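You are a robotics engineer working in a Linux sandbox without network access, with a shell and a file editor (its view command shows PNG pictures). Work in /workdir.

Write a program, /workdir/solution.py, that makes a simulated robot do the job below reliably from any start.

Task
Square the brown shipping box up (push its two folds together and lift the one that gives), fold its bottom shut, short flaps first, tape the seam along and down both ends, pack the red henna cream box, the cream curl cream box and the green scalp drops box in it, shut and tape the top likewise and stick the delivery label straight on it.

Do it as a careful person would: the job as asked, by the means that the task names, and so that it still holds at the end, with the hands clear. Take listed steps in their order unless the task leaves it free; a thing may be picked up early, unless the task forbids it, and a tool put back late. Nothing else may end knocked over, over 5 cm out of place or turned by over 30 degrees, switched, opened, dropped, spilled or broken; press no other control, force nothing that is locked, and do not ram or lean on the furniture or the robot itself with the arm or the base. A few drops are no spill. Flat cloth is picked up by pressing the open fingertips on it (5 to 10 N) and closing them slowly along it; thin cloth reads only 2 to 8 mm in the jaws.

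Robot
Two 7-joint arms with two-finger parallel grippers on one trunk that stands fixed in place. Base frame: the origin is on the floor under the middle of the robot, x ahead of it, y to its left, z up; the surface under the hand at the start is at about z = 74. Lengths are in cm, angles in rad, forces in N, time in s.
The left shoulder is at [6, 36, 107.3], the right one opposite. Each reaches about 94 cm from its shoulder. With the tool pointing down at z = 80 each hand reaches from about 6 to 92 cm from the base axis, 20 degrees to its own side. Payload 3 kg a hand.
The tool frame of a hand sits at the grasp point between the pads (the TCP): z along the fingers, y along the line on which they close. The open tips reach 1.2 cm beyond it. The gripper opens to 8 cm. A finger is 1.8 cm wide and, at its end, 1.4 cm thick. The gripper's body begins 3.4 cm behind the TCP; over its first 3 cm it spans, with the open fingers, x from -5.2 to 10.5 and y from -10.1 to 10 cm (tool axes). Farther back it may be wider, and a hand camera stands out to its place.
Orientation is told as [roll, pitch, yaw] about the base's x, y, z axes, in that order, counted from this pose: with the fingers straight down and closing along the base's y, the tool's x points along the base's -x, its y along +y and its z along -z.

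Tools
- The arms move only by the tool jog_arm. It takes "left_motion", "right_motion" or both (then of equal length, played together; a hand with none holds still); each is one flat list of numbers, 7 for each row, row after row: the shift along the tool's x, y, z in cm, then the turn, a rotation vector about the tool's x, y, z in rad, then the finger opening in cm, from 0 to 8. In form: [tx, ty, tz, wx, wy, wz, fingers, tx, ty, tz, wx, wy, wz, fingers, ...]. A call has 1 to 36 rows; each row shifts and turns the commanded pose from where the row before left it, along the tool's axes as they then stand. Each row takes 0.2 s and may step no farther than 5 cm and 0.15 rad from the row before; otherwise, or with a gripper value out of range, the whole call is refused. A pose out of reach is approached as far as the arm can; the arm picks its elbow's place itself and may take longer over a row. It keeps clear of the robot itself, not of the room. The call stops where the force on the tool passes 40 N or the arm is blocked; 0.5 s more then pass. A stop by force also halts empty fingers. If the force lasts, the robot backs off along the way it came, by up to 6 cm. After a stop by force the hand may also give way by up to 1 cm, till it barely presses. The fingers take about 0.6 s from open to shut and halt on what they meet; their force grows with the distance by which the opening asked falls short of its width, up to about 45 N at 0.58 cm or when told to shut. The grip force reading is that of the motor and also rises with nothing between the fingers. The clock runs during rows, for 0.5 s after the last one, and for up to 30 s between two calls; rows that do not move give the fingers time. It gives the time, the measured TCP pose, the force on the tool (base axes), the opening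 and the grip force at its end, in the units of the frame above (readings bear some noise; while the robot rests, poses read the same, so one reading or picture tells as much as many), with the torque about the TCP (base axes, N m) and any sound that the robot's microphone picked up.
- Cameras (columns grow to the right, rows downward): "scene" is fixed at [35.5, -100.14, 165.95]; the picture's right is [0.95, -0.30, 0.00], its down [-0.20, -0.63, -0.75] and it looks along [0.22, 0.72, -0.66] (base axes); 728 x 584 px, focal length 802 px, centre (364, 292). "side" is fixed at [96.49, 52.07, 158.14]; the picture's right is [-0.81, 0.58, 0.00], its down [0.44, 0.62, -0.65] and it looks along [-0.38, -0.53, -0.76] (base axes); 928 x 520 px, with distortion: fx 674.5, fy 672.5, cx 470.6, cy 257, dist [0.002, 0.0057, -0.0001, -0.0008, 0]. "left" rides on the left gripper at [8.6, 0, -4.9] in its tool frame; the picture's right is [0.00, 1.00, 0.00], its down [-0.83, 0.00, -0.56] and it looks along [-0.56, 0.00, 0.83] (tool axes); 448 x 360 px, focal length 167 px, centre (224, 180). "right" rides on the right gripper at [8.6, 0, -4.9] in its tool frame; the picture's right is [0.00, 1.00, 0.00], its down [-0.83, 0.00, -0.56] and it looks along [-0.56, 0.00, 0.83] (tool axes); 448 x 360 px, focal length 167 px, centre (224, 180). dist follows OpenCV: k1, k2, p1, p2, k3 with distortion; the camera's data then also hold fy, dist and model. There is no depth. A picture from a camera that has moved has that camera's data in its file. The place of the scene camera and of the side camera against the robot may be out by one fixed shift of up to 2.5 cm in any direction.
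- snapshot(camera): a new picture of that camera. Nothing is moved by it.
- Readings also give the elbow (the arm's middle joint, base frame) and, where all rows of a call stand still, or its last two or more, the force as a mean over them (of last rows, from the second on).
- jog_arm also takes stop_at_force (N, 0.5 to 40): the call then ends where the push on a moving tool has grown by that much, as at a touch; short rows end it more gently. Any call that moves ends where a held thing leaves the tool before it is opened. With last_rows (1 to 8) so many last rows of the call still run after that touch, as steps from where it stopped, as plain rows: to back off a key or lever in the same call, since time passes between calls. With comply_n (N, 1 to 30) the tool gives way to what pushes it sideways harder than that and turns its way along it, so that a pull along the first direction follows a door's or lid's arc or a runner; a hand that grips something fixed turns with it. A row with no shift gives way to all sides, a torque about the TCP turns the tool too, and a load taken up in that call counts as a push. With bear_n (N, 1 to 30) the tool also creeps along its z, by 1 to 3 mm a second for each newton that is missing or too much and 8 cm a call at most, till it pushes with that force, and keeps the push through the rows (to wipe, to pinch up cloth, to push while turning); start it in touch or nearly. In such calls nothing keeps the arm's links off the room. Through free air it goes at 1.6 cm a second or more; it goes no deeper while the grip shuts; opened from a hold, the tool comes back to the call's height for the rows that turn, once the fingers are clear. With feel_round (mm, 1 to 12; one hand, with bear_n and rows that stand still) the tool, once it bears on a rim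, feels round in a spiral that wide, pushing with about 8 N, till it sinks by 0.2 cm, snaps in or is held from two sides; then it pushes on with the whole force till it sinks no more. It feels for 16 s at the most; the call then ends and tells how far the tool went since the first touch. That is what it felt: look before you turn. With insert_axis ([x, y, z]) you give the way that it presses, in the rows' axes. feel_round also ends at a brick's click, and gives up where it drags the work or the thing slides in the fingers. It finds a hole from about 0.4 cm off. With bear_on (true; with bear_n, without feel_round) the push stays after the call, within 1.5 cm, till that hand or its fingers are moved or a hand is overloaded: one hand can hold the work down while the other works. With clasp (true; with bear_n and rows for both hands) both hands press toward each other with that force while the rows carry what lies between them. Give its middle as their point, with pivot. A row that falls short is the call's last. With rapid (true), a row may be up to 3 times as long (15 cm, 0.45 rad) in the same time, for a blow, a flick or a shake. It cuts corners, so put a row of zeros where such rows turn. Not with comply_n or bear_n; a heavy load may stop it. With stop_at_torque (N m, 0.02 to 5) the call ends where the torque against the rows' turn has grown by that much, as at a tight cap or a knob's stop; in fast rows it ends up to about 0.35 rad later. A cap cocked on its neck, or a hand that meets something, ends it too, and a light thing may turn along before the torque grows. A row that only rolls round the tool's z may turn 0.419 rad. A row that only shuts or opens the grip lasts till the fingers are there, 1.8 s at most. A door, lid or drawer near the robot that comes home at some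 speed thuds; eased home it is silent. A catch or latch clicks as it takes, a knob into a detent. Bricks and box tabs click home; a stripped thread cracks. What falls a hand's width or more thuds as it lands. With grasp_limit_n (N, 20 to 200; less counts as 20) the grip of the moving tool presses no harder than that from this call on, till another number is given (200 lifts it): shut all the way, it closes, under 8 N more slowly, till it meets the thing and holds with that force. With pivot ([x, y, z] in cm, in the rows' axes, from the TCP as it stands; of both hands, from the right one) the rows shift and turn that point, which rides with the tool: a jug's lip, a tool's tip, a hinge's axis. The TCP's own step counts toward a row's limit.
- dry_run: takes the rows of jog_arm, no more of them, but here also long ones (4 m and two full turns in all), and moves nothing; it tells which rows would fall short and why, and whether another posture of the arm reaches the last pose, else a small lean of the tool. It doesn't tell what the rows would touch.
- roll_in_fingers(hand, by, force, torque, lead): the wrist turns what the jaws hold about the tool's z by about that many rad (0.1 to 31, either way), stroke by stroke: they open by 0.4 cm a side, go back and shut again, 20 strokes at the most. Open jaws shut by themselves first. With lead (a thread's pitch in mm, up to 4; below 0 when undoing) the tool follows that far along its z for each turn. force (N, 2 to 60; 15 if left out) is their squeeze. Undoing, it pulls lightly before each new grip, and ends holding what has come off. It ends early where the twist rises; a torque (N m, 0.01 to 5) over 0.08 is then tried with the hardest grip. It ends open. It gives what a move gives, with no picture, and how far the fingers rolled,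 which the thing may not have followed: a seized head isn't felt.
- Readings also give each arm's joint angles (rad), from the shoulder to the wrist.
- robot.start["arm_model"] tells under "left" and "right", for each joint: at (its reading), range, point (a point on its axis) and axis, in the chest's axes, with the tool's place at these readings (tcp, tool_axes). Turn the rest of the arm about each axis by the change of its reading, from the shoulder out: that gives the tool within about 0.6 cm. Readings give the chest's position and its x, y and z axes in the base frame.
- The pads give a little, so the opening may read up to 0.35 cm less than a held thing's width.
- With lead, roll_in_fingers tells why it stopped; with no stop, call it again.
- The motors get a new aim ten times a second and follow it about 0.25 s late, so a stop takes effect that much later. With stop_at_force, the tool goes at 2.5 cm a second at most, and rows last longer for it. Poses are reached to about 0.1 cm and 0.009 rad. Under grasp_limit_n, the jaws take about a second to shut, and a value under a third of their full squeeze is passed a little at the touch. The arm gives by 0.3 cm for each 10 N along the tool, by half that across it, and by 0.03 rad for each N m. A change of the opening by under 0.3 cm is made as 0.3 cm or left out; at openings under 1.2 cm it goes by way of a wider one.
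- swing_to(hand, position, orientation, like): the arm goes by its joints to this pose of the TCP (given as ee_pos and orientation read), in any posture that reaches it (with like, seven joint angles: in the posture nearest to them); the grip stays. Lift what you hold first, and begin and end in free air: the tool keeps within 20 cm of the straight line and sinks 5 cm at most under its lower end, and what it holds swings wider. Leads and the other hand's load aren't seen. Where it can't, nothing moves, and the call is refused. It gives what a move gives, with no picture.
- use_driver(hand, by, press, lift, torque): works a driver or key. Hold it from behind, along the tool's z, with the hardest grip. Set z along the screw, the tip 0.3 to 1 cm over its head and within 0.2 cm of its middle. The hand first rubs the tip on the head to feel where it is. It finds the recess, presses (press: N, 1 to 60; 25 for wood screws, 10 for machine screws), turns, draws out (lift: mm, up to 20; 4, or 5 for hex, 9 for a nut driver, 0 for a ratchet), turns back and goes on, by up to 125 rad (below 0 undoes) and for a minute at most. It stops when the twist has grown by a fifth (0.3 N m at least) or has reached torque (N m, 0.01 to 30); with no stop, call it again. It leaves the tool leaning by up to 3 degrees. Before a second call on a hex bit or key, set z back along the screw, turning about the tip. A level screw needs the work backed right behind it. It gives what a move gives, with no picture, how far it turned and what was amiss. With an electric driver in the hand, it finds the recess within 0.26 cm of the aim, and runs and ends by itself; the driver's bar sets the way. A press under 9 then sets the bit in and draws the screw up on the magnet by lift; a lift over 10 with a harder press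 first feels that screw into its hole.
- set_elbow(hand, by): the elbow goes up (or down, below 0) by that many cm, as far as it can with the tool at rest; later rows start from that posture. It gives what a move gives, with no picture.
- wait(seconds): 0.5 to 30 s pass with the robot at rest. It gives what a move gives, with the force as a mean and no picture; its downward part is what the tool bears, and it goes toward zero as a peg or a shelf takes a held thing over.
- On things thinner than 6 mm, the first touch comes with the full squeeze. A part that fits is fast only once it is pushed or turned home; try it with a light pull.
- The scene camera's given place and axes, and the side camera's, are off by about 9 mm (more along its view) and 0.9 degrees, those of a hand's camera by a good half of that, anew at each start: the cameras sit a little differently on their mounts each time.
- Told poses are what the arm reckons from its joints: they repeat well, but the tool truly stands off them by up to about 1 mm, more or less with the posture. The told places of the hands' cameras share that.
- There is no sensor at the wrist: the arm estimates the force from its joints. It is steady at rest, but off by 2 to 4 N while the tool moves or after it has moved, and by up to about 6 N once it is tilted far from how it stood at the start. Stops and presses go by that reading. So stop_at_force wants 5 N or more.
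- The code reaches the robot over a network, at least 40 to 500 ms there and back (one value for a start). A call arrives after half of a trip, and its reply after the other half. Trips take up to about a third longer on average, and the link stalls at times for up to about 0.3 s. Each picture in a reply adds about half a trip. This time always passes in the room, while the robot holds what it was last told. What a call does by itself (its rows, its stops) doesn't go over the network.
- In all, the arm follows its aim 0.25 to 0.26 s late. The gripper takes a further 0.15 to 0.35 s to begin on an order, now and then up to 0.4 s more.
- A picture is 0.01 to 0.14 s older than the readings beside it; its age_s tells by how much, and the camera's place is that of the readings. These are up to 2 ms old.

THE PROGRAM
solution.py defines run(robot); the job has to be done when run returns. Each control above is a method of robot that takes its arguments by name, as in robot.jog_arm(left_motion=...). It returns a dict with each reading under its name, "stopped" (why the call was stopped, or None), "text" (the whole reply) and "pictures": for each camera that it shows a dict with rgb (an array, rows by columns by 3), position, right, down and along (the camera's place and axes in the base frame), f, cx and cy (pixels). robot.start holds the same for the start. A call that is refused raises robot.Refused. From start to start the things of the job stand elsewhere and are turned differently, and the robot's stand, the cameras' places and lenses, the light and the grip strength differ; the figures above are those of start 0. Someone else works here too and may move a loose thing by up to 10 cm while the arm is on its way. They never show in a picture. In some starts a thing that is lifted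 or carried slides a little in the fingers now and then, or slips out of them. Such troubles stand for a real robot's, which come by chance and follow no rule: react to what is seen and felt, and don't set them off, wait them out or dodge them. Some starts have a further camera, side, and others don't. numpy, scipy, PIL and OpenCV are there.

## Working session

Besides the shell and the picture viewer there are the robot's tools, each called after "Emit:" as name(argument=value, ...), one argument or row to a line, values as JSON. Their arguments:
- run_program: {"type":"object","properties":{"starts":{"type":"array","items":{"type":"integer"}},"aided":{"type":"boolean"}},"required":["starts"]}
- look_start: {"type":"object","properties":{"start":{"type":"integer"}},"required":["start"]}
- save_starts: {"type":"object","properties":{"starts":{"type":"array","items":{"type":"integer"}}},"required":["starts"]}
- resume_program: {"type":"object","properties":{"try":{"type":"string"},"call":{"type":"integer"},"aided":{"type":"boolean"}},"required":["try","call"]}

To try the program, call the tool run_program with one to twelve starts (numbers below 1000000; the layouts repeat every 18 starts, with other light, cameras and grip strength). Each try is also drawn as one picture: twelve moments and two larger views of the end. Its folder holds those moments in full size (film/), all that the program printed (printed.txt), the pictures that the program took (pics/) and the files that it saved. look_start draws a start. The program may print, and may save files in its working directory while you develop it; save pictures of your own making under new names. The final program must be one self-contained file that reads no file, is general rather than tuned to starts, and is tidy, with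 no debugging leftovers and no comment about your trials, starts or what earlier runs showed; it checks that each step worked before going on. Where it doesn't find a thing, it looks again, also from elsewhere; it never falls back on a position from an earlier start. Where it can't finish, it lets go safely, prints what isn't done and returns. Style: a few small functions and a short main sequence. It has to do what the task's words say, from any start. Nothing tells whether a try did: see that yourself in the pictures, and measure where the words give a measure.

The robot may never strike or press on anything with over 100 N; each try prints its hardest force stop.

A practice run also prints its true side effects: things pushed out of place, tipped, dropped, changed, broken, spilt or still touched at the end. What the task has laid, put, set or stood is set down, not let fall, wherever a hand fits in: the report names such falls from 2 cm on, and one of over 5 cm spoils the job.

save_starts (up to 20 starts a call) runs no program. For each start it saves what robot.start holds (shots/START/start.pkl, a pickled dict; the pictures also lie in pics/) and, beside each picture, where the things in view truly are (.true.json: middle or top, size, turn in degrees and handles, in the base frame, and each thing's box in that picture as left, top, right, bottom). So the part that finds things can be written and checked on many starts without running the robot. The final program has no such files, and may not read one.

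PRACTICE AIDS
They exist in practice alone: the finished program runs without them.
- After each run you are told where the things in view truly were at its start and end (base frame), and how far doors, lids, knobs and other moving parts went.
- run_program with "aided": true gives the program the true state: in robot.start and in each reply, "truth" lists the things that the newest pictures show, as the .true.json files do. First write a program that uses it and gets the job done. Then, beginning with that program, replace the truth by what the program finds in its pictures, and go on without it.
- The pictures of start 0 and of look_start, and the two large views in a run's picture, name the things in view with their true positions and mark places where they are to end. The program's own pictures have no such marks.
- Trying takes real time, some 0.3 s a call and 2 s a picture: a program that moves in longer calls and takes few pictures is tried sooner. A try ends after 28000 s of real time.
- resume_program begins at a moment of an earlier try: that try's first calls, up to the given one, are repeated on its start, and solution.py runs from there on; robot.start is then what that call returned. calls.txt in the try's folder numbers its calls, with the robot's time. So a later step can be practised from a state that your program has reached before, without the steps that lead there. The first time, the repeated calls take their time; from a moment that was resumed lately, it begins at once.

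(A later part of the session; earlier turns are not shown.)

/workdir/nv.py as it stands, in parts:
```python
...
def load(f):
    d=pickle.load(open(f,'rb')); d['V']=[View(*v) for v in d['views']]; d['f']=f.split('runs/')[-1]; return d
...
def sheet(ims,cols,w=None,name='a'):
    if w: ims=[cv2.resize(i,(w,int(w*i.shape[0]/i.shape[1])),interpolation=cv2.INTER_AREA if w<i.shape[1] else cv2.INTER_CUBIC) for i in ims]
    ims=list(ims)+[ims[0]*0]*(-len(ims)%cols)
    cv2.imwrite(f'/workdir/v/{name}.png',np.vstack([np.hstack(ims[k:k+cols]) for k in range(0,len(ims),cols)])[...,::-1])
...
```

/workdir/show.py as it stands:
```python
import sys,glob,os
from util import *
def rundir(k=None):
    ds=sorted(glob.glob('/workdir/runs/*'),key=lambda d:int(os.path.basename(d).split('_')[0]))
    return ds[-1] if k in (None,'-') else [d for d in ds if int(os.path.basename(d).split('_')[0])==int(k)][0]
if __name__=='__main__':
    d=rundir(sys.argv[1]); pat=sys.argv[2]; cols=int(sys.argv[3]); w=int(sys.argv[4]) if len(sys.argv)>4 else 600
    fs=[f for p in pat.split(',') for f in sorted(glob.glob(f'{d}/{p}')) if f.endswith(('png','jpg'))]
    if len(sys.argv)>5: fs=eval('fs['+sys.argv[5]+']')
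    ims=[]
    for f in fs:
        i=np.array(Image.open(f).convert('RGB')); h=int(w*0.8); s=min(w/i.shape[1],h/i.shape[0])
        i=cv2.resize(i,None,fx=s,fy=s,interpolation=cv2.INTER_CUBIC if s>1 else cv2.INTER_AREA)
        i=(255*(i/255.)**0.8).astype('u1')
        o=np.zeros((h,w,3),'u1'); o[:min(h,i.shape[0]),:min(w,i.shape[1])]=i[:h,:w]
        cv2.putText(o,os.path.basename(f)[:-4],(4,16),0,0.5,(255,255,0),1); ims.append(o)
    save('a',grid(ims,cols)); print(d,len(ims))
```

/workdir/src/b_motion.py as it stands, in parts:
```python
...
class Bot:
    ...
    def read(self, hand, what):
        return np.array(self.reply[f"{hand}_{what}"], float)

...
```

```bash
cd /workdir; cat src/f_box.py src/g_main.py; cat dev.py; cat build.sh lg.sh nv.py
```

```text
# ---------------------------------------------------------------- folding and moving the standing box

def box_frame(bot):
    return Frame(*bot.place["box"][:3], bot.rim)


def fold_short_flaps(bot):
    """Each hand bends a short flap well past level, so that it stays down."""
    def tucking(side, inward, height, shear=0., gap=8):
        stagger = 2.6 * skew * np.clip(1.2 - inward / 5, 0, 1)
        return box(-side * (END + 5.52 - inward + stagger), -side * (2.6 - 4 * skew * shear), height,
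                   ry(-8 * side) @ down(-90 * side), gap)

    box, skew = box_frame(bot), sin(bot.place["box"][3])
    bot.both(tucking, [(-1.5, 12.5), (-1.5, 5.75)])
    bot.both(tucking, [(.3, 5.75), (2.6, 5), (4.3, 3.85, .1), (5.5, 2.55, .3), (6.1, 1.45, .5), (6.3, .75, .7), (6.3, 0, .7),
                       (6.3, -1.35, .4), (6.3, -2.6)], step=.7)
    bot.both(tucking, [(6.3, -2.6, 0, gap) for gap in np.linspace(7, 2.6, 6)])
    bot.wait(2)
    bot.both(tucking, [(6.3, -2.6, 0, 6), (6.3, 3.5), (3, 12.5)])
    bot.place["box"][3:6] = 0, 90, 90


def fold_long_flaps(bot):
    """The hands press both long flaps down at once, so that the box stays in place."""
    def pressing(side, inward, height):
        return box.tip((0, side * (WALL - inward), height), rx(-35 * side) @ down(-90 * side), (-.9, 0, 1.2), 8)

    box = box_frame(bot)
    bot.both(pressing, [(-7, 12), (-2.5, 7)])
    if bot.both(pressing, [(.3, 7), (3, 6.3), (4.7, 5), (5.5, 3), (5.7, 1.8)], step=1, stop_at_force=20):
        raise Trouble("the long flaps jammed")
    bot.both(pressing, [(5.7, 1.25)], step=.5)
    bot.wait(3)
    bot.both(pressing, [(4, 4), (0, 8), (-6, 10)])


def fold_flaps(bot):
    """Folds the upper flaps in, short ones first."""
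    bring_box(bot, turned(bot.work, FOLD_YAW), (4, 8))
    if bot.place["box"][6:].max() < 33:
        fold_short_flaps(bot)
        find_box(bot)
    fold_long_flaps(bot)
    find_box(bot)
    if bot.place["box"][6:].min() < 33:
        raise Trouble("the long flaps were not folded")


def shift_box(bot, goal):
    """Takes the box between the fingertips and slides it to a goal.

    The fingers slip along the walls, so it is moved across its length, turned, and moved across again.
    """
    def clasping(side, x, y, yaw, out=-.1, lift=0.):
        return Frame(x, y, yaw, bot.rim).tip((0, side * (8.85 + out), lift - 3), ry(15) @ rx(-47 * side) @ down(-90 * side),
                                             (-.9, 0, 1.2), 5)

    start = bot.place["box"][:3]
    across = np.c_[rz(start[2])[:2, 1], rz(goal[2])[:2, 1]]
    first, last = np.linalg.solve(across.T @ across + .02 * np.eye(2), across.T @ (goal - start)[:2])
    pivot = start[:2] + first * across[:, 0]
    end = vec(*pivot + last * across[:, 1], goal[2])
    bot.both(clasping, [(*start, 9, 12), (*start, 3.5, 3), (*start, 2)])
    bot.both(clasping, [start], step=.5)
    bot.both(clasping, [(*pivot, yaw) for yaw in np.linspace(start[2], goal[2], 7)] + [end], step=2, turn=6)
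    bot.both(clasping, [(*end, 2.5), (*end, 5, 6), (*end, 9, 12)])
    bot.place["box"][:3] = end


def bring_box(bot, goal, within=(3, 5)):
    """Looks at the box and shifts it till it stands at the goal. Gives its frame."""
    for _ in range(4):
        find_box(bot)
        box = box_frame(bot)
        if norm(box.origin[:2] - goal[:2]) < within[0] and abs(box.yaw - goal[2]) < within[1]:
            return box
        shift_box(bot, goal)
    raise Trouble("the box could not be brought into place")


def roll(bot, grasp, yaw, corners, goal):
    """Clasps the long walls at a point and rolls the box over its end by a quarter turn. Gives the point's new place."""
    def clasping(side, point, angle, out=-.45):
        return Frame(*point[:2], yaw, point[2]).tip((0, side * (8.85 + out), 0), ry(angle - 90) @ rx(-73 * side) @ down(90 * side),
                                                    (.9, 0, 1.2), 5)

    def carried(angle, gap):
        return vec(*grasp[:2] + (goal - grasp[:2]) * angle / 90, TABLE + gap - (corners @ ry(angle).T)[:, 2].min()), angle

    end = carried(90, 0)[0]
    bot.both(clasping, [(grasp + (0, 0, 3), 0, 4), (grasp, 0, 1.5)])
    bot.both(clasping, [(grasp, 0)], step=.5)
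    bot.both(clasping, [carried(angle, 1.5) for angle in range(0, 91, 15)], step=2, turn=6)
    bot.both(clasping, [(end, 90)], step=.5)
    bot.both(clasping, [(end, 90, 2), (end + (0, 0, 5), 90, 4)])
    return end


def turn_over(bot):
    """Stands the box on its taped bottom by two quarter turns."""
    box = bring_box(bot, bot.work)
    grasp, shift = box.world((0, 0, -5.05)), 2.5 * box.axes[:, 0]
    for hand, like in zip(HANDS, ([0, .7, .4, 2.1, 1.9, 1.1, -1], [-.3, .5, .1, 2.3, 1.7, 1.4, -1])):
        side = SIDE[hand]
        bot.swing(hand, *box.tip((0, side * 17, 7), ry(-60) @ rx(-73 * side) @ down(90 * side), (.9, 0, 1.2))[:2], like)
    grasp = roll(bot, grasp, box.yaw, block((-12.4, 12.4), (0,), (5.4, -13.6)), bot.work[:2] + shift[:2])
    roll(bot, grasp - shift, box.yaw, block((7.9, -11.1), (0,), (-12.4, 12.4)), bot.work[:2])
    bot.go(*[[(bot.aim[hand][0] + (0, 8 * SIDE[hand], 10), None, 8)] for hand in HANDS])
    bot.home(*HANDS)
    bot.place["box"], bot.rim = vec(*bot.work[:2], box.yaw, 0, 0, 0, 0, 0), UPRIGHT
    find_box(bot)


# ---------------------------------------------------------------- taping

ROLLER = vec(-19.5, -3.4, 0)            # in the tool frame, with the gun in the hand


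def see_handle(bot):
    return cv2.medianBlur(bot.look("right")[0].mask("handle")[:200], 5)


def check_gun(bot, handle):
    """Compares the handle's width, row by row, with how it showed when it was gripped."""
    change = ((see_handle(bot) - handle) * cv2.dilate(handle, np.ones((41, 41)))).sum(1)
    log("    handle", abs(change).sum() / handle.sum())
    if abs(change).sum() > .09 * handle.sum():
        raise Trouble("the tape gun has slid in the fingers")


def take_gun(bot):
    """Lifts the gun by its handle. Gives the handle's picture."""
    def stance():
        return {"right": (vec(*bot.place["gun"][:2], TABLE + 2.9), wrap(bot.place["gun"][2], WRIST["right"]), 6)}

    grasp = close_in(bot, "gun", stance, (22, 9))["right"]
    bot.go(right=[(grasp[0] + (0, 0, 3.5), *grasp[1:])], step=2.5)
    if bot.go(right=[grasp], stop_at_force=8):
        raise Trouble("the fingers did not pass the tape gun's handle")
    bot.go(right=[grip(0)] * 3, grasp_limit_n=200)
    if not 1.7 < bot.read("right", "finger_gap") < 2.6:
        raise Trouble("the tape gun was not gripped")
    bot.holding, handle = "gun", see_handle(bot)
    bot.go(right=[bot.raised("right", TABLE + 14)], step=2.5)
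    check_gun(bot, handle)
    return handle


def put_gun_back(bot):
    place, yaw = vec(*bot.place["gun"][:2], TABLE + 2.9), bot.place["gun"][2]
    bot.go(right=[(vec(58, -52, 104), down(), None), (place + (0, 0, 12), down(yaw), None)])
    bot.go(right=[(place + (0, 0, 1.5), None, None)], step=1)
    bot.go(right=[(place, None, None)], stop_at_force=10)
    release(bot, "right", 6)
    bot.go(right=[bot.raised("right", TABLE + 22)])


def tape(bot):
    """The left hand holds the flaps shut while the gun runs up the far end, along the seam and down the near end."""
    def rolling(*steps):
        return [box.tip((x, y, z), ry(-lean - 90) @ rx(-90), ROLLER)
                for x, z, lean, y in ((*step, 0)[:4] for step in steps)]

    if bot.attempt:
        find_again(bot, ["gun"])
    box = bring_box(bot, turned(bot.work, TAPE_YAW))
    bot.home(*HANDS)
    handle = take_gun(bot)
    bot.go([box(-9, 10, 14, ry(-8) @ down(), 8), box(-9, 0, 12), box(-9, 0, 7)], [(vec(58, -52, 104), down(), None)])
    bot.go([box(-9, 0, .9)], step=1)
    bot.go(right=rolling((0, 0, 15, -24), (8, 4, 20, -10), (15.5, 3, 18), (15, -4.4, 3)), step=3, turn=7)
    check_gun(bot, handle)
    bot.go(right=rolling((12.1, -4.4, 0)), step=.7)
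    bot.go(right=rolling((12.1, 1, 0), (11.7, 1.4, 3), (10, 1.4, 5), (2.5, 1.4, 5)), step=1)
    aside = rx(-17) @ down(-90)
    bot.go([box(-9, 0, 5), box(-9, 12, 8, rx(-15) @ down(-45)), box(-2, 10, 5, aside), box(-1, 7.6, 2.5)])
    bot.go([box(-1, 7.6, .95)], step=.5)
    bot.go(right=rolling((-6, 1.4, 8), (-12.4, 1.4, 8), (-13, 1.15, 10), (-13.2, .7, 18), (-13.1, .2, 32), (-12.8, -.3, 48),
                         (-12.6, -1.2, 60), (-12.5, -4.1, 60)), step=1, turn=7)
    bot.go(right=rolling((-14, -4.1, 57), (-16, -4.1, 50), (-18, -4.1, 43), (-19, -2.5, 35), (-19, 3, 20)), step=1, turn=7)
    if bot.sounds[-1:] == ["rip"]:      # the tape has not snapped
        bot.go(right=rolling((-19, -4, 50), (-23, -4, 30), (-23, 3, 10)), step=1, turn=7)
    bot.go([box(-1, 10, 8), box(-1, 20, 16)], rolling((-10, 3, 15, -22)), step=3)
    put_gun_back(bot)
    check_tape(bot)


def taped(views, box, points):
    """Whether the box is yellower at nearly all of the points than beside them."""
    found = np.zeros(len(points), bool)
    for view in views:
        pixels = np.array([view.project(box.world(points + (0, y, 0))) for y in (0, -5, 5)])
        yellow = sample(np.log(view.rgb[..., 0] / view.rgb[..., 2]), pixels)
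        found |= (yellow[0] > yellow[1:].max(0) + .17) & view.shows(pixels).all(0)
    return found.mean() > .85


def check_tape(bot):
    """Looks at the seam and at both ends."""
    views = find_box(bot)
    box = box_frame(bot)
    seam = bot.place["box"][6:].min() > 78 and taped(views, box, block(range(-11, 12), (0,), (.25,)))
    bot.go([box(-12, 12, 16, down(-45)), box(-22, 2, 14, down(-30))], bot.above("right", HOME["right"], 0))
    near = taped(bot.look("left"), box, block((-12.4,), (-1, 0, 1), (-1, -2, -3)))
    bot.go([box(-12, 12, 16, down(-45)), box(-2, 20, 16, down(-90))], [box(10, -22, 16, down(60)), box(18, -7, 14, down(135))])
    far = taped(bot.look("right"), box, block((12.4,), (-1, 0, 1), (-1, -2, -3)))
    bot.go(right=[box(10, -22, 16, down(60))])
    log("    taped", seam, near, far, *bot.sounds)
    if not (seam and near and far):
        raise Trouble("the tape does not run along the seam and down both ends")


# ---------------------------------------------------------------- packing and labelling

# Where each carton goes: along the box, its roll, and the height of what it is laid on, from the rim.
SLOTS = {"green": (-3.1, 14, -9.75), "cream": (2.1, -4, -9.2), "red": (0, 0, -6)}
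LABEL_Y = -4.1                          # the label lies beside the seam


def packed(bot, name):
    """Looks into the box for a carton."""
    box, (x, _, floor) = box_frame(bot), SLOTS[name]
    bot.go([bot.raised("left", bot.rim + 13)])
    bot.go(bot.above("left", box.world((0, -GRIP_OFFSET, 13)), box.yaw - 90))
    views = bot.look("left")
    note(bot, "packed", views)
    model = rigid("white" if name == "cream" else name, carton_block(name) + (0, 0, bot.rim + floor - TABLE))
    (pose,), (quality,) = fit(views, [model], [vec(*box.world((x, 0, 0))[:2], box.yaw + 90)], (16, 9, 5, 3, 2))
    log("    packed", fm(box.local([*pose[:2], 0])[:2]), fm(pose[2] - box.yaw), quality)
    return quality > .5 or share(views, name, box.world(block(range(-10, 11), range(-6, 7), (floor + 3,))))[0].mean() > .04


def pack_carton(bot, name):
    """Lays a carton across the box, between the short flaps' reach."""
    (_, width, height), (x, roll_angle, floor), depth = CARTONS[name], SLOTS[name], .5
    box = bring_box(bot, turned(bot.work, PACK_YAW))
    if bot.attempt:
        if packed(bot, name):
            return
        find_again(bot, [name])
    pick(bot, name, depth)
    tilted = ry(roll_angle) @ down(-90)
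    middle = vec(x, 0, floor + (height * tilted[2, 2] * -1 + width * abs(tilted[2, 1])) / 2)
    x, y, z = middle + tilted @ vec(-GRIP_OFFSET, 0, depth - height / 2)
    bot.go([bot.raised("left", bot.rim + 15)])
    bot.go(bot.above("left", box.world((0, y, 15)), box.yaw - 90) + [box(0, y, 7)])
    bot.go([box(0, y, 2), box(.6 * x, y, z + 4.5, tilted), box(x, y, z + 2.5)], step=1.5)
    bot.go([box(x, y, z)], stop_at_force=7)
    if bot.aim["left"][0][2] > bot.rim + z + 2:
        raise Trouble(f"the {name} carton did not go in")
    release(bot, "left", width + .9)
    del bot.place[name]
    bot.go([box(.8 * x, y, z + 3.5), box(0, y, 3, down(-90))], step=1.5)
    if not packed(bot, name):
        raise Trouble(f"the {name} carton does not lie in the box")


def take_label(bot):
    """Pinches the end of the label that overhangs the feeder and lifts it off."""
    def pinching(x, height, gap=None):
        return Frame(*bot.place["label"], TABLE + 7.5).tip((x - 5.7, 0, height), ry(-50) @ down(-90), (0, 0, 1.2), gap)

    bot.go([Frame(*bot.place["label"], TABLE + 7.5)(-12, -4, 18, down(-90), 4)], bot.above("right", HOME["right"], 0))
    for _ in range(3):
        bot.go([pinching(-1, 9)])
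        if find(bot, "label", bot.look("left")) < 1:
            break
    bot.go([pinching(-1, .3), pinching(1.7, .3)], step=1.5)
    bot.go([pinching(1.7, .5, 2), pinching(1.7, .9, 0), grip(0), grip(0)], grasp_limit_n=200)
    bot.holding = "label"
    bot.go([pinching(1.7, 3), pinching(1.7, 8), pinching(0, 15)], step=1)
    views = bot.look("left")
    note(bot, "label", views)
    if share(views, "white", Frame(*bot.place["label"], TABLE).world(block(range(-2, 5), range(-3, 4), (7.5,))))[0].mean() > .35:
        raise Trouble("the label stayed on the feeder")


def stick_label(bot):
    """Lays the label along one half of the top, far end first, and rubs it on."""
    def laying(x, height, pitch, gap=None):
        return box.tip((x, LABEL_Y, height + .3), ry(pitch - 90) @ down(-90), (0, 0, 1.2), gap)

    box = bring_box(bot, choose_label_place(bot))
    take_label(bot)
    bot.go([laying(-1, 14, 50), laying(-.9, 8, 35)], step=3)
    bot.go([laying(*step) for step in ((-.8, 6.8, 36), (-1.9, 5.5, 45), (-2.6, 4, 52), (-3, 2.4, 58), (-3.2, 2, 64))], step=.7)
    bot.holding = None
    bot.go([grip(2)] * 5)
    bot.go([laying(-5.5, 2.3, 64), laying(-8, 4, 64), laying(-10, 8, 64)], step=1)
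    bot.go([box(0, LABEL_Y, 9, down(), 3.5)])
    views, model = bot.look("left"), rigid("white", LABEL + (0, 0, bot.rim + .3 - TABLE))
    note(bot, "label", views)
    (pose,), (quality,) = fit(views, [model], [vec(*box.world((0, LABEL_Y, 0))[:2], box.yaw)], (25, 16, 9, 5, 3, 2))
    log("    label", fm(box.local([*pose[:2], 0])[:2]), fm(pose[2] - box.yaw), quality)
    if quality < .5:
        raise Trouble("the label does not lie on the box")
    label = Frame(*pose, bot.rim)
    for x in (0, 2.3, 4.6, -2.3, -4.6):
        bot.go([label(x, 0, 2.3)])
        bot.go([label(x, 0, .3)], stop_at_force=7)
        bot.go([label(x, 0, 2.8)])
    if abs(label.yaw - box.yaw) > 6:
        raise Trouble("the label is not straight")


# ---------------------------------------------------------------- the job

def let_go(bot):
    """Sets down what is held and takes the hands clear."""
    if bot.holding in CARTONS:
        set_aside(bot, bot.holding)
    elif bot.holding == "gun":
        bot.go([bot.raised("left", bot.rim + 16)], [bot.raised("right", bot.rim + 12)], step=2)
        put_gun_back(bot)
    elif bot.holding == "box":
        bot.go([(bot.aim["left"][0] - (0, 0, 12), None, None)], stop_at_force=7)
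        release(bot, "left", 6)
    bot.holding = None
    with suppress(Trouble):
        bot.go(*[[(position - 5 * axes[:, 2], None, None)] for position, axes, _ in bot.aim.values()], step=1.5)
    with suppress(Trouble):
        bot.go(*[[bot.raised(hand, TABLE + 34), grip(8)] for hand in HANDS], step=3)
    bot.home(*HANDS)


def attempt(bot, step):
    """Tries a step up to four times, letting go after each failure. Tells whether it worked."""
    for bot.attempt in range(4):
        for action in (step, let_go, let_go):
            try:
                action(bot)
                if action is step:
                    return True
                break
            except (Trouble, bot.robot.Refused) as trouble:
                print("trouble:", trouble)
    return False


STEPS = [("finding the things", survey), ("making room", make_room), ("squaring up", square_up), ("standing the box", stand_up),
         ("folding the bottom", fold_flaps), ("taping the bottom", tape), ("turning the box over", turn_over),
         *[(f"packing the {name} carton", lambda bot, name=name: pack_carton(bot, name)) for name in SLOTS],
         ("folding the top", fold_flaps), ("taping the top", tape), ("the label", stick_label)]


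def run(robot):
    bot = Bot(robot)
    for number, (_, step) in enumerate(STEPS):
        if not attempt(bot, step):
            print("Not done:", ", ".join(name for name, _ in STEPS[number:]))
            return
    attempt(bot, let_go)


# ================= dev harness
import pickle, os, time, traceback, json
CFG = %CFG%
LOG = open('log.txt', 'a', buffering=1); TRUTH = {}; NOTES = []; N = [0]; BOT = [None]; EX = {}
def fm(v, n=1): return ','.join('0' if abs(x) < .5 * 10 ** -n else '%.*f' % (n, x) for x in np.atleast_1d(v))
def log(*a): print(*a, file=LOG)
def brief(T):
    o = {}
    for n, t in T.items():
        if 'now' in t:
            k = ''.join(w[0] for w in n.split()[1:])
            if k == 'bw': o['W'] = 180 - t['now']
            elif k[1] == 'w': o['W'] = t['now']
            elif abs(t['now']) > 1.5 and not (k[1] == 'b' and abs(t['now'] - 90) < 1): o[k[:2]] = t['now']
    s = ' '.join('%s=%.0f' % kv for kv in sorted(o.items()))
    if 'box' in T: b = T['box']; s += f" B {fm(b['centre'])} y{b['yaw']:.0f} t{b['tilt']}"
    return s
class Spy:
    def __init__(s, r): s.r, s.start, s.Refused, s.lastb, s.seen = r, r.start, r.Refused, '', []
    def __getattr__(s, name):
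        def call(**kw):
            R = getattr(s.r, name)(**kw); N[0] += 1; BOT[0].now = R.get('t', 0)
            T = {t['name'].replace('brown shipping box', 'box'): t for t in R.get('truth') or []}
            for t in T.values(): t['n'] = N[0]
            TRUTH.update(T)
            fr = [f for f in traceback.extract_stack()[:-1] if f.name not in ('go', 'both', 'look', 'picture', '<listcomp>', 'swing', 'home', 'wait', 'release')][-1]
            t = f"#{N[0]} {fr.name}:{fr.lineno} {name[:4]} {kw.get('camera', '')}"
            if 'left_ee_pos' in R:
                for h in HANDS:
                    if h + '_motion' in kw or kw.get('hand') == h:
                        t += f" |{h[0]} {fm(R[h + '_ee_pos'])} e {fm(np.array(R[h + '_ee_pos']) - BOT[0].aim[h][0]) if name == 'jog_arm' else ''} F {fm(R[h + '_force'], 0)} g{R[h + '_finger_gap']:.1f}" + (f"/{R[h + '_grip_force']:.0f}" if R[h + '_grip_force'] > 3 else '')
                        if CFG.get('q') or 'out of reach' in R['text']: t += ' q' + fm(R[h + '_joint angles'])
                ex = [l for l in R['text'].split('\n') if not l.startswith(('t:', 'left_', 'right_', 'chest', 'stops so far', 'left joints', 'right joints')) and l not in s.seen and not (l.startswith('hardest') and s.seen.append(l))]
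                if ex: t += ' !! ' + ' '.join(ex).replace('the force on the tool', 'F').split('; the commanded')[0][:260]
            hn = BOT[0].holding
            if hn and hn != 'box' and 'left_ee_pos' in R:
                tn = dict(red='red henna cream box', cream='cream curl cream box', green='green scalp drops box', label='delivery label', gun='red tape gun')[hn]
                if tn in T:
                    h = 'right' if hn == 'gun' else 'left'; A = Rotation.from_euler('xyz', R[h + '_orientation']).as_matrix() @ down()
                    t += f" H {fm((vec(*T[tn]['centre']) - R[h + '_ee_pos']) @ A)} t{T[tn].get('tilt')}"
            b = brief(T)
            if b and b != s.lastb: t += ' || ' + b; s.lastb = b
            log(t); return R
        return call
def true_pose(name):
    T = TRUTH
    try:
        if name == 'flat':
            a, b = [vec(*T[k]['centre'][:2]) for k in ('box left wall', 'box back wall')]; d = (b - a) / norm(b - a)
            return vec(*a + 12 * d, np.degrees(np.arctan2(d[1], d[0])))
        if name == 'gun':
            g = T['red tape gun']; return vec(*(vec(*g['centre']) + rz(g['yaw']) @ vec(-5.36, -1.67, 0))[:2], g['yaw'])
        if name in ('box', 'tube'):
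            f, k = vec(*T['box']['centre']), vec(*T['box back wall']['centre']); W = 180 - T['box back wall']['now']; y = T['box']['yaw']
            if name == 'tube': return vec(*(f + rz(y) @ vec(8.5, 0, 0))[:2], y, W)
            y = wrap(y, 0, 180); d = (k - f) @ rz(y)
            return vec(*(f + k)[:2] / 2, y, d[0] / d[1])
        t = T[dict(red='red henna cream box', cream='cream curl cream box', green='green scalp drops box', label='delivery label')[name]]
        return vec(*t['centre'][:2], t['yaw'] + 90)
    except KeyError: return None
def err(name, p):
    t = true_pose(name)
    return '' if t is None else 'err ' + fm([*(p - t)[:2], wrap(p[2] - t[2], 0, 180), *(p[3:len(t)] - t[3:])], 2)
_View = View
class View(_View):
    def __init__(s, hand, picture, table, mount): _View.__init__(s, hand, picture, table, mount); s.raw = (hand, picture, table, mount.copy())
def note(bot, tag, views, *r):
    if r:
        t = true_pose('box' if r[2] else 'tube'); e = ''
        if t is not None:
            if r[2]: t[3] = np.degrees(np.arctan(t[3]))
            else: t[:2] += (rz(t[2]) @ (-8.5 + 8.6 * cos(t[3]), 0, 0))[:2]; t[3] = 90 - t[3]
            e = 'err ' + fm(r[1][:4] - t)
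        log('    box', r[2], fm(r[1]), 'q%.2f' % r[0], e)
    pickle.dump(dict(tag=tag, n=N[0], views=[v.raw for v in views], truth=dict(TRUTH), place={k: np.array(v) for k, v in bot.place.items()}, rim=bot.rim,
                     aim=dict(bot.aim), pose={h: bot.pose(h) for h in HANDS}, true={k: true_pose(k) for k in ('box', 'tube', 'gun', 'label')}), open('n%03d_%s.pkl' % (N[0], tag), 'wb'))
_fit = fit
def fit(views, models, guesses, *a, **k):
    t = time.process_time(); P, Q = _fit(views, models, guesses, *a, **k)
    for m, p, q in zip(models, P, Q):
        n = [k for k in MODELS if MODELS[k] is m]
        if n: log('    fit', *n, fm(p), 'q%.2f' % q, err(n[0], p) if n else '', 't%.1f' % (time.process_time() - t))
    if k.get('calibrate'): note(BOT[0], 'survey', views)
    return P, Q
def variant():
    for k in range(99):
        try: os.mkdir(f'/workdir/st/v{k}'); log('VARIANT', k); print('variant', k); return k
        except FileExistsError: pass
def run(robot):
    import glob
    first = 0
    if robot.start.get('t', 1) > 0:
        files = sorted(glob.glob('/workdir/runs/*_' + os.getcwd().split('_')[-1] + '/state*.pkl'))[::-1]
        for f in files:
            state, n, T = pickle.load(open(f, 'rb'))
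            if n and -.1 < robot.start['t'] - state['reply']['t'] < CFG.get('tol', 3.5) and CFG.get('src', '') in f: break
        else: print('no state', robot.start['t'], os.getcwd(), len(files)); return
        first = int(f.split('state')[1][:-4]); bot = BOT[0] = Bot(Spy(robot)) if 'left_ee_pos' in robot.start else Bot.__new__(Bot)
        bot.sounds = []; bot.__dict__.update(state); bot.robot = Spy(robot); TRUTH.update(T); N[0] = n; log('from', f)
    else: bot = BOT[0] = Bot(Spy(robot))
    for k in range(first, CFG.get('last', len(STEPS) - 1) + 1):
        pickle.dump(({a: b for a, b in bot.__dict__.items() if a != 'robot'}, N[0], TRUTH), open(f'state{k}.pkl', 'wb'))
        log(f"== {k} {STEPS[k][0]} call {N[0]} t {bot.reply['t']:.0f}")
        def step(b, f=EX.get(k, STEPS[k][1])):
            try: f(b)
            except Exception as e:
                log('XX', ' <- '.join(f'{f.name}:{f.lineno}' for f in traceback.extract_tb(e.__traceback__)[::-1][:-1]), repr(e)[:200]); print('step', k, 'call', N[0], end=' ')
                if 'truth' in robot.start or 1:
                    for c in ('scene',):
                        try: bot.robot.snapshot(camera=c)
                        except Exception: pass
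                raise
        try: ok = step(bot) or True if CFG.get('once') else attempt(bot, step)
        except Exception as e: ok = False; print(repr(e)[:150])
        if not ok: print('FAILED', k, STEPS[k][0], 'call', N[0]); return
        if k == 0 and bot.work is not None: log('    work', fm(bot.work))
    if 'last' not in CFG: attempt(bot, let_go)
    print('done', N[0], bot.reply['t'])
#!/bin/bash
# build.sh -> final solution ; build.sh "dict(...)" [ex.py] -> with dev harness (and an experiment)
cd /workdir; cat src/*.py > solution.py; rm -rf st/v[0-9]*
if [ -n "$1" ]; then python3 - "$1" <<'Q'
import sys
open('/workdir/solution.py','a').write(open('/workdir/dev.py').read().replace('%CFG%',sys.argv[1]))
Q
fi
[ -n "$2" ] && cat $2 >> solution.py
cd /tmp && python3 -c "exec(open('/workdir/solution.py').read())" && wc -l /workdir/solution.py
#!/bin/bash
# lg.sh RUN from to [width]: log lines between two call numbers
awk -v a=$2 -v b=$3 '/^#/{n=substr($1,2)+0} n>=a&&n<=b' /workdir/runs/$1/log.txt | grep -v " snap " | sed 's/ jog_  */ /; s/ g8.0//g; s/ e 0,0,0 / /g' | cut -c1-${4:-190}
# offline access to notes
import pickle,glob,sys,os
src=''.join(open(f).read() for f in sorted(glob.glob('/workdir/src/*.py'))); exec(src)
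def load(f):
    d=pickle.load(open(f,'rb')); d['V']=[View(*v) for v in d['views']]; d['f']=f.split('runs/')[-1]; return d
def notes(pat): return [load(f) for p in pat.split(',') for f in sorted(glob.glob('/workdir/runs/'+p))]
def sheet(ims,cols,w=None,name='a'):
    if w: ims=[cv2.resize(i,(w,int(w*i.shape[0]/i.shape[1])),interpolation=cv2.INTER_AREA if w<i.shape[1] else cv2.INTER_CUBIC) for i in ims]
    ims=list(ims)+[ims[0]*0]*(-len(ims)%cols)
    cv2.imwrite(f'/workdir/v/{name}.png',np.vstack([np.hstack(ims[k:k+cols]) for k in range(0,len(ims),cols)])[...,::-1])
def pic(d,k,g=.7): return np.ascontiguousarray((255*(d['views'][k][1]['rgb']/255.)**g).astype('u1'))
def txt(i,t): cv2.putText(i,t,(3,14),0,.45,(255,255,0),1); return i
def fm(v,n=1): return ','.join('%.*f'%(n,x) for x in np.atleast_1d(v))
```

```bash
cd /workdir; ls runs | tr '\n' ' '; echo; for d in runs/063_* runs/062_* runs/061_* runs/060_* runs/059_*; do [ -f $d/log.txt ] && echo $d $(grep -o "take_gun.* g2\.[0-9]/[0-9]*" $d/log.txt | grep -o "g2\.[0-9]/[0-9]*" | head -3 | tr '\n' ' ') flap $(grep -o "stand_up.* g0\.[0-9]/[0-9]*" $d/log.txt | grep -o "g0\.[0-9]/[0-9]*" | head -1); done; cat ex.py
```

```text
002_start0 003_start5 004_start5 005_start5 006_start5 007_start5 008_start5 009_start0 010_start0 011_start5 012_start5 013_start5 014_start5 015_start5 016_start5 017_start5 018_start5 019_start5 020_start5 021_start5 022_start5 023_start5 024_start5 025_start5 026_start5 027_start5 028_start5 029_start5 030_start5 031_start5 032_start5 033_start5 034_start5 035_start5 036_start5 037_start5 038_start5 039_start5 040_start5 041_start5 042_start5 043_start5 044_start5 045_start5 046_start5 047_start5 048_start18 048_start19 048_start20 048_start21 048_start22 048_start23 048_start24 048_start25 048_start26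 049_start0 049_start13 049_start5 050_start0 050_start5 051_start0 051_start13 051_start5 052_start0 053_start0 054_start0 055_start0 056_start0 057_start0 057_start13 057_start5 058_start13 059_start13 059_start14 059_start16 059_start2 060_start13 061_start13 062_start13 063_start1 063_start12 063_start13 063_start14 063_start16 063_start3 063_start6 063_start8 064_start13 065_start12 065_start13 065_start2 
runs/063_start1 flap
runs/063_start12 flap
runs/063_start13 flap
runs/063_start14 flap
runs/063_start16 flap
runs/063_start3 flap
runs/063_start6 flap
runs/063_start8 flap
runs/062_start13 flap
runs/061_start13 flap
runs/060_start13 flap
runs/059_start13 flap
runs/059_start14 flap
runs/059_start16 flap
runs/059_start2 flap
def ex0(bot):
    for lim in (None, 200, 20, 60, 200):
        k = dict(grasp_limit_n=lim) if lim else {}
        bot.go([grip(0)] * 3, [grip(0)] * 3, **k); a = bot.read("left", "grip_force"), bot.read("right", "grip_force"); bot.wait(2)
        print(lim, *a, bot.read("left", "grip_force"), bot.read("right", "grip_force"), end="; ")
        bot.go([grip(4)] * 3, [grip(4)] * 3)
EX[0] = ex0
```

```bash
cd /workdir; for d in runs/064_* runs/065_*; do echo $d; cut -c1-200 $d/log.txt | grep -v " snap " | tail -40; done | cut -c1-170 | tail -90
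```

```text
#163 ex5:1341 jog_  |r 67.4,-64.1,86.1 e 0,-0.1,0.1 F -0,4,-2 g2.2 H -5.0,1.7,-0.2 t11
RES 0.7 1.6 0 hit False z 1.64 grip 22.4 tilt 11 11 F 1.1,-0.4,-2.1 T -0.02,0.50,-0.10
#165 ex5:1343 jog_  |r 67.5,-64.1,76.6 e 0.1,-0.1,0 F 1,2,-1 g2.2 H -5.0,1.7,-0.9 t3 || W=88 bb=48 B 42.3,-27.5,87.6 y-27 t90
#166 ex5:1343 jog_  |r 67.4,-64.1,75.7 e 0,-0.1,0.1 F 1,3,3 g2.2 H -5.0,1.7,-1.2 t0
#167 ex5:1343 jog_  |r 67.4,-64.1,75.6 e 0,-0.1,0 F 0,3,1 g4.0
#168 ex5:1344 jog_  |r 67.4,-64.1,89.0 e 0,-0.1,0 F 0,2,1 g4.0 || W=88 bb=48 rb=99 B 42.3,-27.5,87.6 y-27 t90
#169 ex5:1331 jog_  |r 66.4,-64.2,96.0 e 0,-0.1,0 F 0,3,-1 g4.0
#170 ex5:1333 jog_  |r 67.1,-64.1,82.1 e 0,-0.1,0.1 F 0,2,0 g4.0
#171 ex5:1333 wait 
#172 ex5:1335 jog_  |r 67.1,-64.2,75.5 e 0,-0.1,0 F 1,1,0 g4.0 || W=88 bb=48 B 42.3,-27.5,87.6 y-27 t90
#173 ex5:1337 jog_  |r 67.1,-64.1,75.5 e 0,-0.1,0 F 1,2,1 g2.2
#175 ex5:1339 jog_  |r 67.0,-64.1,86.0 e 0,-0.1,0 F 0,2,-2 g2.2 H -5.5,1.7,-0.1 t9 || W=88 bb=48 rb=99 B 42.3,-27.5,87.6 y-27 t90
#176 ex5:1339 wait  H -5.5,1.7,-0.1 t8
#177 ex5:1341 jog_  |r 67.0,-64.1,86.0 e 0,0,0 F -1,3,-3 g2.2 H -5.5,1.7,-0.1 t8
RES 0 1.5 5 hit False z 1.55 grip 21.4 tilt 8 8 F 0.5,1.1,-2.7 T -0.08,0.45,-0.11
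#179 ex5:1343 jog_  |r 67.1,-64.1,76.6 e 0,-0.1,0.1 F 0,1,-1 g2.2 H -5.5,1.7,-0.4 t3 || W=88 bb=48 B 42.3,-27.5,87.6 y-27 t90
#180 ex5:1343 jog_  |r 67.0,-64.1,75.6 e 0,-0.1,0.1 F 0,1,-1 g2.2 H -5.4,1.7,-0.7 t0
#181 ex5:1343 jog_  |r 67.1,-64.2,75.5 e 0.1,-0.1,0 F -1,3,1 g4.0
#182 ex5:1344 jog_  |r 67.0,-64.1,89.0 e -0.1,-0.1,0 F -1,4,2 g4.0 || W=88 bb=48 rb=99 B 42.3,-27.5,87.6 y-27 t90
#183 ex5:1331 jog_  |r 66.3,-64.2,96.0 e -0.1,-0.1,0 F 0,3,0 g4.0
#184 ex5:1333 jog_  |r 67.1,-64.3,82.0 e -0.1,-0.1,0 F -1,4,1 g4.0
#185 ex5:1333 wait 
#186 ex5:1335 jog_  |r 67.1,-64.2,75.6 e 0,-0.1,0 F 0,3,0 g4.0 || W=88 bb=48 B 42.3,-27.5,87.6 y-27 t90
#187 ex5:1337 jog_  |r 67.1,-64.2,75.6 e 0,0,0 F 1,3,1 g2.2
#189 ex5:1339 jog_  |r 67.1,-64.2,86.0 e 0,0,0 F 2,2,-3 g2.2 H -5.5,1.7,-0.1 t3 || W=88 bb=48 rb=99 B 42.3,-27.5,87.6 y-27 t90
#190 ex5:1339 wait  H -5.5,1.7,-0.1 t3
#191 ex5:1341 jog_  |r 67.1,-64.3,86.0 e -0.1,-0.1,0 F -1,3,-3 g2.2 H -5.5,1.7,-0.1 t3
RES 0 1.6 10 hit False z 1.56 grip 22.3 tilt 3 3 F 2.2,-1.7,-4.2 T 0.07,0.62,-0.03
#193 ex5:1343 jog_  |r 67.2,-64.3,76.6 e 0,-0.1,0 F 1,2,-3 g2.2 H -5.5,1.7,0 t3 || W=88 bb=48 B 42.3,-27.5,87.6 y-27 t90
#194 ex5:1343 jog_  |r 67.2,-64.2,75.7 e 0,-0.1,0.1 F 0,2,-1 g2.2 H -5.5,1.7,-0.2 t0
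#195 ex5:1343 jog_  |r 67.2,-64.3,75.6 e 0,-0.1,0 F 0,3,0 g4.0
#196 ex5:1344 jog_  |r 67.1,-64.3,89.0 e 0,-0.1,0 F 0,1,1 g4.0 || W=88 bb=48 rb=99 B 42.3,-27.5,87.6 y-27 t90
#197 ex5:1331 jog_  |r 66.4,-64.2,96.0 e 0,0,0 F 0,0,1 g3.6
#198 ex5:1333 jog_  |r 69.5,-64.2,82.0 e 0,0,0 F 0,3,2 g3.6
#199 ex5:1333 wait 
#200 ex5:1335 jog_  |r 69.4,-64.2,77.4 e 0,-0.1,0 F -0,2,1 g3.6 || W=88 bb=48 B 42.3,-27.5,87.6 y-27 t90
#201 ex5:1337 jog_  |r 69.4,-64.2,77.4 e 0,-0.1,0 F 0,2,1 g2.2
#203 ex5:1339 jog_  |r 69.5,-64.2,86.0 e 0,-0.1,0 F 0,3,0 g0.0 !! stopped in row 4 (right hand): the held thing left the tool H -4.2,-0.8,9.1 t0 || W=88 bb=48 rb=99 B 42.
XX go:161 <- ex5:1339 Trouble('the gun slipped out of the hand')
runs/065_start12
== 0 finding the things call 0 t 0
#1 ex0:1331 jog_  |l 45.4,27.0,108.2 e 0,0,0 F 0,0,0 g0.0/25 |r 50.3,-15.6,106.8 e 0,0,0 F 0,0,0 g0.0/25 || W=2 B 54.1,-9.5,74.2 y-71 t0
#2 ex0:1331 wait 
#3 ex0:1333 jog_  |l 45.4,27.0,108.2 e 0,0,0 F 0,0,0 g4.0 |r 50.3,-15.6,106.8 e 0,0,0 F 0,0,0 g4.0
#4 ex0:1331 jog_  |l 45.4,27.0,108.2 e 0,0,0 F 0,0,0 g0.0/27 |r 50.3,-15.6,106.8 e 0,0,0 F 0,0,0 g0.0/26
#5 ex0:1331 wait 
#6 ex0:1333 jog_  |l 45.4,27.0,108.2 e 0,0,0 F 0,0,0 g4.0 |r 50.3,-15.6,106.8 e 0,0,0 F 0,0,0 g4.0
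#7 ex0:1331 jog_  |l 45.4,27.0,108.2 e 0,0,0 F 0,0,0 g0.0 |r 50.3,-15.6,106.8 e 0,0,0 F 0,0,0 g0.0/19
#8 ex0:1331 wait 
#9 ex0:1333 jog_  |l 45.4,27.0,108.2 e 0,0,0 F 0,0,0 g4.0 |r 50.3,-15.6,106.8 e 0,0,0 F 0,0,0 g4.0
#10 ex0:1331 jog_  |l 45.4,27.0,108.2 e 0,0,0 F 0,0,0 g0.0/27 |r 50.3,-15.6,106.8 e 0,0,0 F 0,0,0 g0.0/26
#11 ex0:1331 wait 
#12 ex0:1333 jog_  |l 45.4,27.0,108.2 e 0,0,0 F 0,0,0 g4.0 |r 50.3,-15.6,106.8 e 0,0,0 F 0,0,0 g4.0
#13 ex0:1331 jog_  |l 45.4,27.0,108.2 e 0,0,0 F 0,0,0 g0.0/27 |r 50.3,-15.6,106.8 e 0,0,0 F 0,0,0 g0.0/27
#14 ex0:1331 wait 
#15 ex0:1333 jog_  |l 45.4,27.0,108.2 e 0,0,0 F 0,0,0 g4.0 |r 50.3,-15.6,106.8 e 0,0,0 F 0,0,0 g4.0
runs/065_start13
== 0 finding the things call 0 t 0
#1 ex0:1331 jog_  |l 64.6,19.6,107.7 e 0,0,0 F 0,0,0 g0.0/15 |r 50.8,-25.0,97.9 e 0,0,0 F 0,0,0 g0.0/18 || W=2 B 59.2,-21.8,74.2 y-1 t0
#2 ex0:1331 wait 
#3 ex0:1333 jog_  |l 64.6,19.6,107.7 e 0,0,0 F 0,0,0 g4.0 |r 50.8,-25.0,97.9 e 0,0,0 F 0,0,0 g4.0
#4 ex0:1331 jog_  |l 64.6,19.6,107.7 e 0,0,0 F 0,0,0 g0.0/17 |r 50.8,-25.0,97.9 e 0,0,0 F 0,0,0 g0.0/18
#5 ex0:1331 wait 
#6 ex0:1333 jog_  |l 64.6,19.6,107.7 e 0,0,0 F 0,0,0 g4.0 |r 50.8,-25.0,97.9 e 0,0,0 F 0,0,0 g4.0
#7 ex0:1331 jog_  |l 64.6,19.6,107.7 e 0,0,0 F 0,0,0 g0.0/17 |r 50.8,-25.0,97.9 e 0,0,0 F 0,0,0 g0.0/17
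#8 ex0:1331 wait 
#9 ex0:1333 jog_  |l 64.6,19.6,107.7 e 0,0,0 F 0,0,0 g4.0 |r 50.8,-25.0,97.9 e 0,0,0 F 0,0,0 g4.0
#10 ex0:1331 jog_  |l 64.6,19.6,107.7 e 0,0,0 F 0,0,0 g0.0/17 |r 50.8,-25.0,97.9 e 0,0,0 F 0,0,0 g0.0/18
#11 ex0:1331 wait 
#12 ex0:1333 jog_  |l 64.6,19.6,107.7 e 0,0,0 F 0,0,0 g4.0 |r 50.8,-25.0,97.9 e 0,0,0 F 0,0,0 g4.0
#13 ex0:1331 jog_  |l 64.6,19.6,107.7 e 0,0,0 F 0,0,0 g0.0/17 |r 50.8,-25.0,97.9 e 0,0,0 F 0,0,0 g0.0/17
#14 ex0:1331 wait 
#15 ex0:1333 jog_  |l 64.6,19.6,107.7 e 0,0,0 F 0,0,0 g4.0 |r 50.8,-25.0,97.9 e 0,0,0 F 0,0,0 g4.0
runs/065_start2
== 0 finding the things call 0 t 0
#1 ex0:1331 jog_  |l 51.6,22.6,106.6 e 0,0,0 F 0,0,0 g0.0/32 |r 64.3,-19.3,98.2 e 0,-0.1,0.1 F 0,0,0 g0.0/32 || W=2 B 70.6,-16.3,74.2 y-79 t0
#2 ex0:1331 wait 
#3 ex0:1333 jog_  |l 51.6,22.6,106.6 e 0,0,0 F 0,0,0 g4.0 |r 64.3,-19.3,98.2 e 0,-0.1,0.1 F 0,0,0 g4.0
#4 ex0:1331 jog_  |l 51.6,22.6,106.6 e 0,0,0 F 0,0,0 g0.0/33 |r 64.3,-19.3,98.2 e 0,-0.1,0.1 F 0,0,0 g0.0/32
#5 ex0:1331 wait 
#6 ex0:1333 jog_  |l 51.6,22.6,106.6 e 0,0,0 F 0,0,0 g4.0 |r 64.3,-19.3,98.2 e 0,-0.1,0.1 F 0,0,0 g4.0
#7 ex0:1331 jog_  |l 51.6,22.6,106.6 e 0,0,0 F 0,0,0 g0.0 |r 64.3,-19.3,98.2 e 0,-0.1,0.1 F 0,0,0 g0.0
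#8 ex0:1331 wait 
#9 ex0:1333 jog_  |l 51.6,22.6,106.6 e 0,0,0 F 0,0,0 g4.0 |r 64.3,-19.3,98.2 e 0,-0.1,0.1 F 0,0,0 g4.0
#10 ex0:1331 jog_  |l 51.6,22.6,106.6 e 0,0,0 F 0,0,0 g0.0/33 |r 64.3,-19.3,98.2 e 0,-0.1,0.1 F 0,0,0 g0.0/33
#11 ex0:1331 wait 
#12 ex0:1333 jog_  |l 51.6,22.6,106.6 e 0,0,0 F 0,0,0 g4.0 |r 64.3,-19.3,98.2 e 0,-0.1,0.1 F 0,0,0 g4.0
#13 ex0:1331 jog_  |l 51.6,22.6,106.6 e 0,0,0 F 0,0,0 g0.0/32 |r 64.3,-19.3,98.2 e 0,-0.1,0.1 F 0,0,0 g0.0/32
#14 ex0:1331 wait 
#15 ex0:1333 jog_  |l 51.6,22.6,106.6 e 0,0,0 F 0,0,0 g4.0 |r 64.3,-19.3,98.2 e 0,-0.1,0.1 F 0,0,0 g4.0
```

```bash
cd /workdir; ls runs/064_start13 runs/064_start13/pics runs/063_start13 | head -80; cat crop.py; python3 -c "
import json
d=json.load(open('shots/5/pics/000_scene.true.json')) if __import__('os').path.exists('shots/5/pics/000_scene.true.json') else None
print(d and [t for t in (d if isinstance(d,list) else d['things']) if 'gun' in t['name'] or 'tape' in t['name']])
"; ls shots/5 shots/5/pics
```

```text
runs/063_start13:
calls.txt
film
film.png
log.txt
n015_survey.pkl
n076_box.pkl
n088_box.pkl
n092_box.pkl
n101_box.pkl
n110_box.pkl
n114_box.pkl
n122_box.pkl
n165_box.pkl
n208_box.pkl
n251_box.pkl
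pics
printed.txt
solution.py
state0.pkl
state1.pkl
state2.pkl
state3.pkl
state4.pkl
state5.pkl

runs/064_start13:
calls.txt
film
film.png
log.txt
pics
printed.txt
solution.py
state5.pkl

runs/064_start13/pics:
135_right.json
135_right.png
144_right.json
144_right.png
149_right.json
149_right.png
160_right.json
160_right.png
165_right.json
165_right.png
176_right.json
176_right.png
180_right.json
180_right.png
191_right.json
191_right.png
195_right.json
195_right.png
206_right.json
206_right.png
211_right.json
211_right.png
222_right.json
222_right.png
226_right.json
226_right.png
237_right.json
237_right.png
239_scene.json
239_scene.png
import sys,glob,os
from util import *
from show import rundir
# crop.py RUN pattern cols width cx cy cz halfsize [slice] : crops fixed-camera pictures round a 3D point
d=rundir(sys.argv[1]); cols=int(sys.argv[3]); w=int(sys.argv[4]); c=np.array([float(x) for x in sys.argv[5:8]]); r=float(sys.argv[8])
fs=[f for p in sys.argv[2].split(',') for f in sorted(glob.glob(f'{d}/pics/*{p}.png')) if not os.path.basename(f).startswith('000')]
if len(sys.argv)>9: fs=eval('fs['+sys.argv[9]+']')
ims=[]
for f in fs:
    p={k:np.array(v) for k,v in json.load(open(f[:-3]+'json')).items()}; i=np.array(Image.open(f).convert('RGB'))
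    uv,z=proj(p,c); h=r*p['f']/z; s=w/2/h
    o=cv2.warpAffine(i,np.array([[s,0,w/2-s*uv[0]],[0,s,w*.4-s*uv[1]]]),(w,int(w*.8)),flags=cv2.INTER_CUBIC)
    o=(255*(o/255.)**0.7).astype('u1'); cv2.putText(o,os.path.basename(f)[:-4],(4,16),0,0.5,(255,255,0),1); ims.append(o)
save('a',grid(ims,cols)); print(d,len(ims))
[]
shots/5:
pics
start.pkl

shots/5/pics:
000_left.json
000_left.png
000_left.true.json
000_right.json
000_right.png
000_right.true.json
000_scene.json
000_scene.png
000_scene.true.json
000_side.json
000_side.png
000_side.true.json
```

```bash
cd /workdir; python3 - <<'E'
import json,cv2,numpy as np,glob
d=json.load(open('shots/5/pics/000_scene.true.json'))
T=d if isinstance(d,list) else d.get('things',d)
for t in T: 
    if 'gun' in str(t) or 'tape' in str(t): print(t)
exec(open('nv.py').read())
ims=[]
for f in ['runs/064_start13/pics/135_right.png','runs/064_start13/pics/149_right.png','runs/064_start13/pics/226_right.png']:
    ims.append(cv2.imread(f)[...,::-1])
for f in sorted(glob.glob('runs/063_start13/pics/*_right.png'))[:5]:
    ims.append(cv2.imread(f)[...,::-1])
sheet([np.ascontiguousarray((255*(i/255.)**.7).astype('u1')) for i in ims],4)
E
```

```text
(no output)
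```

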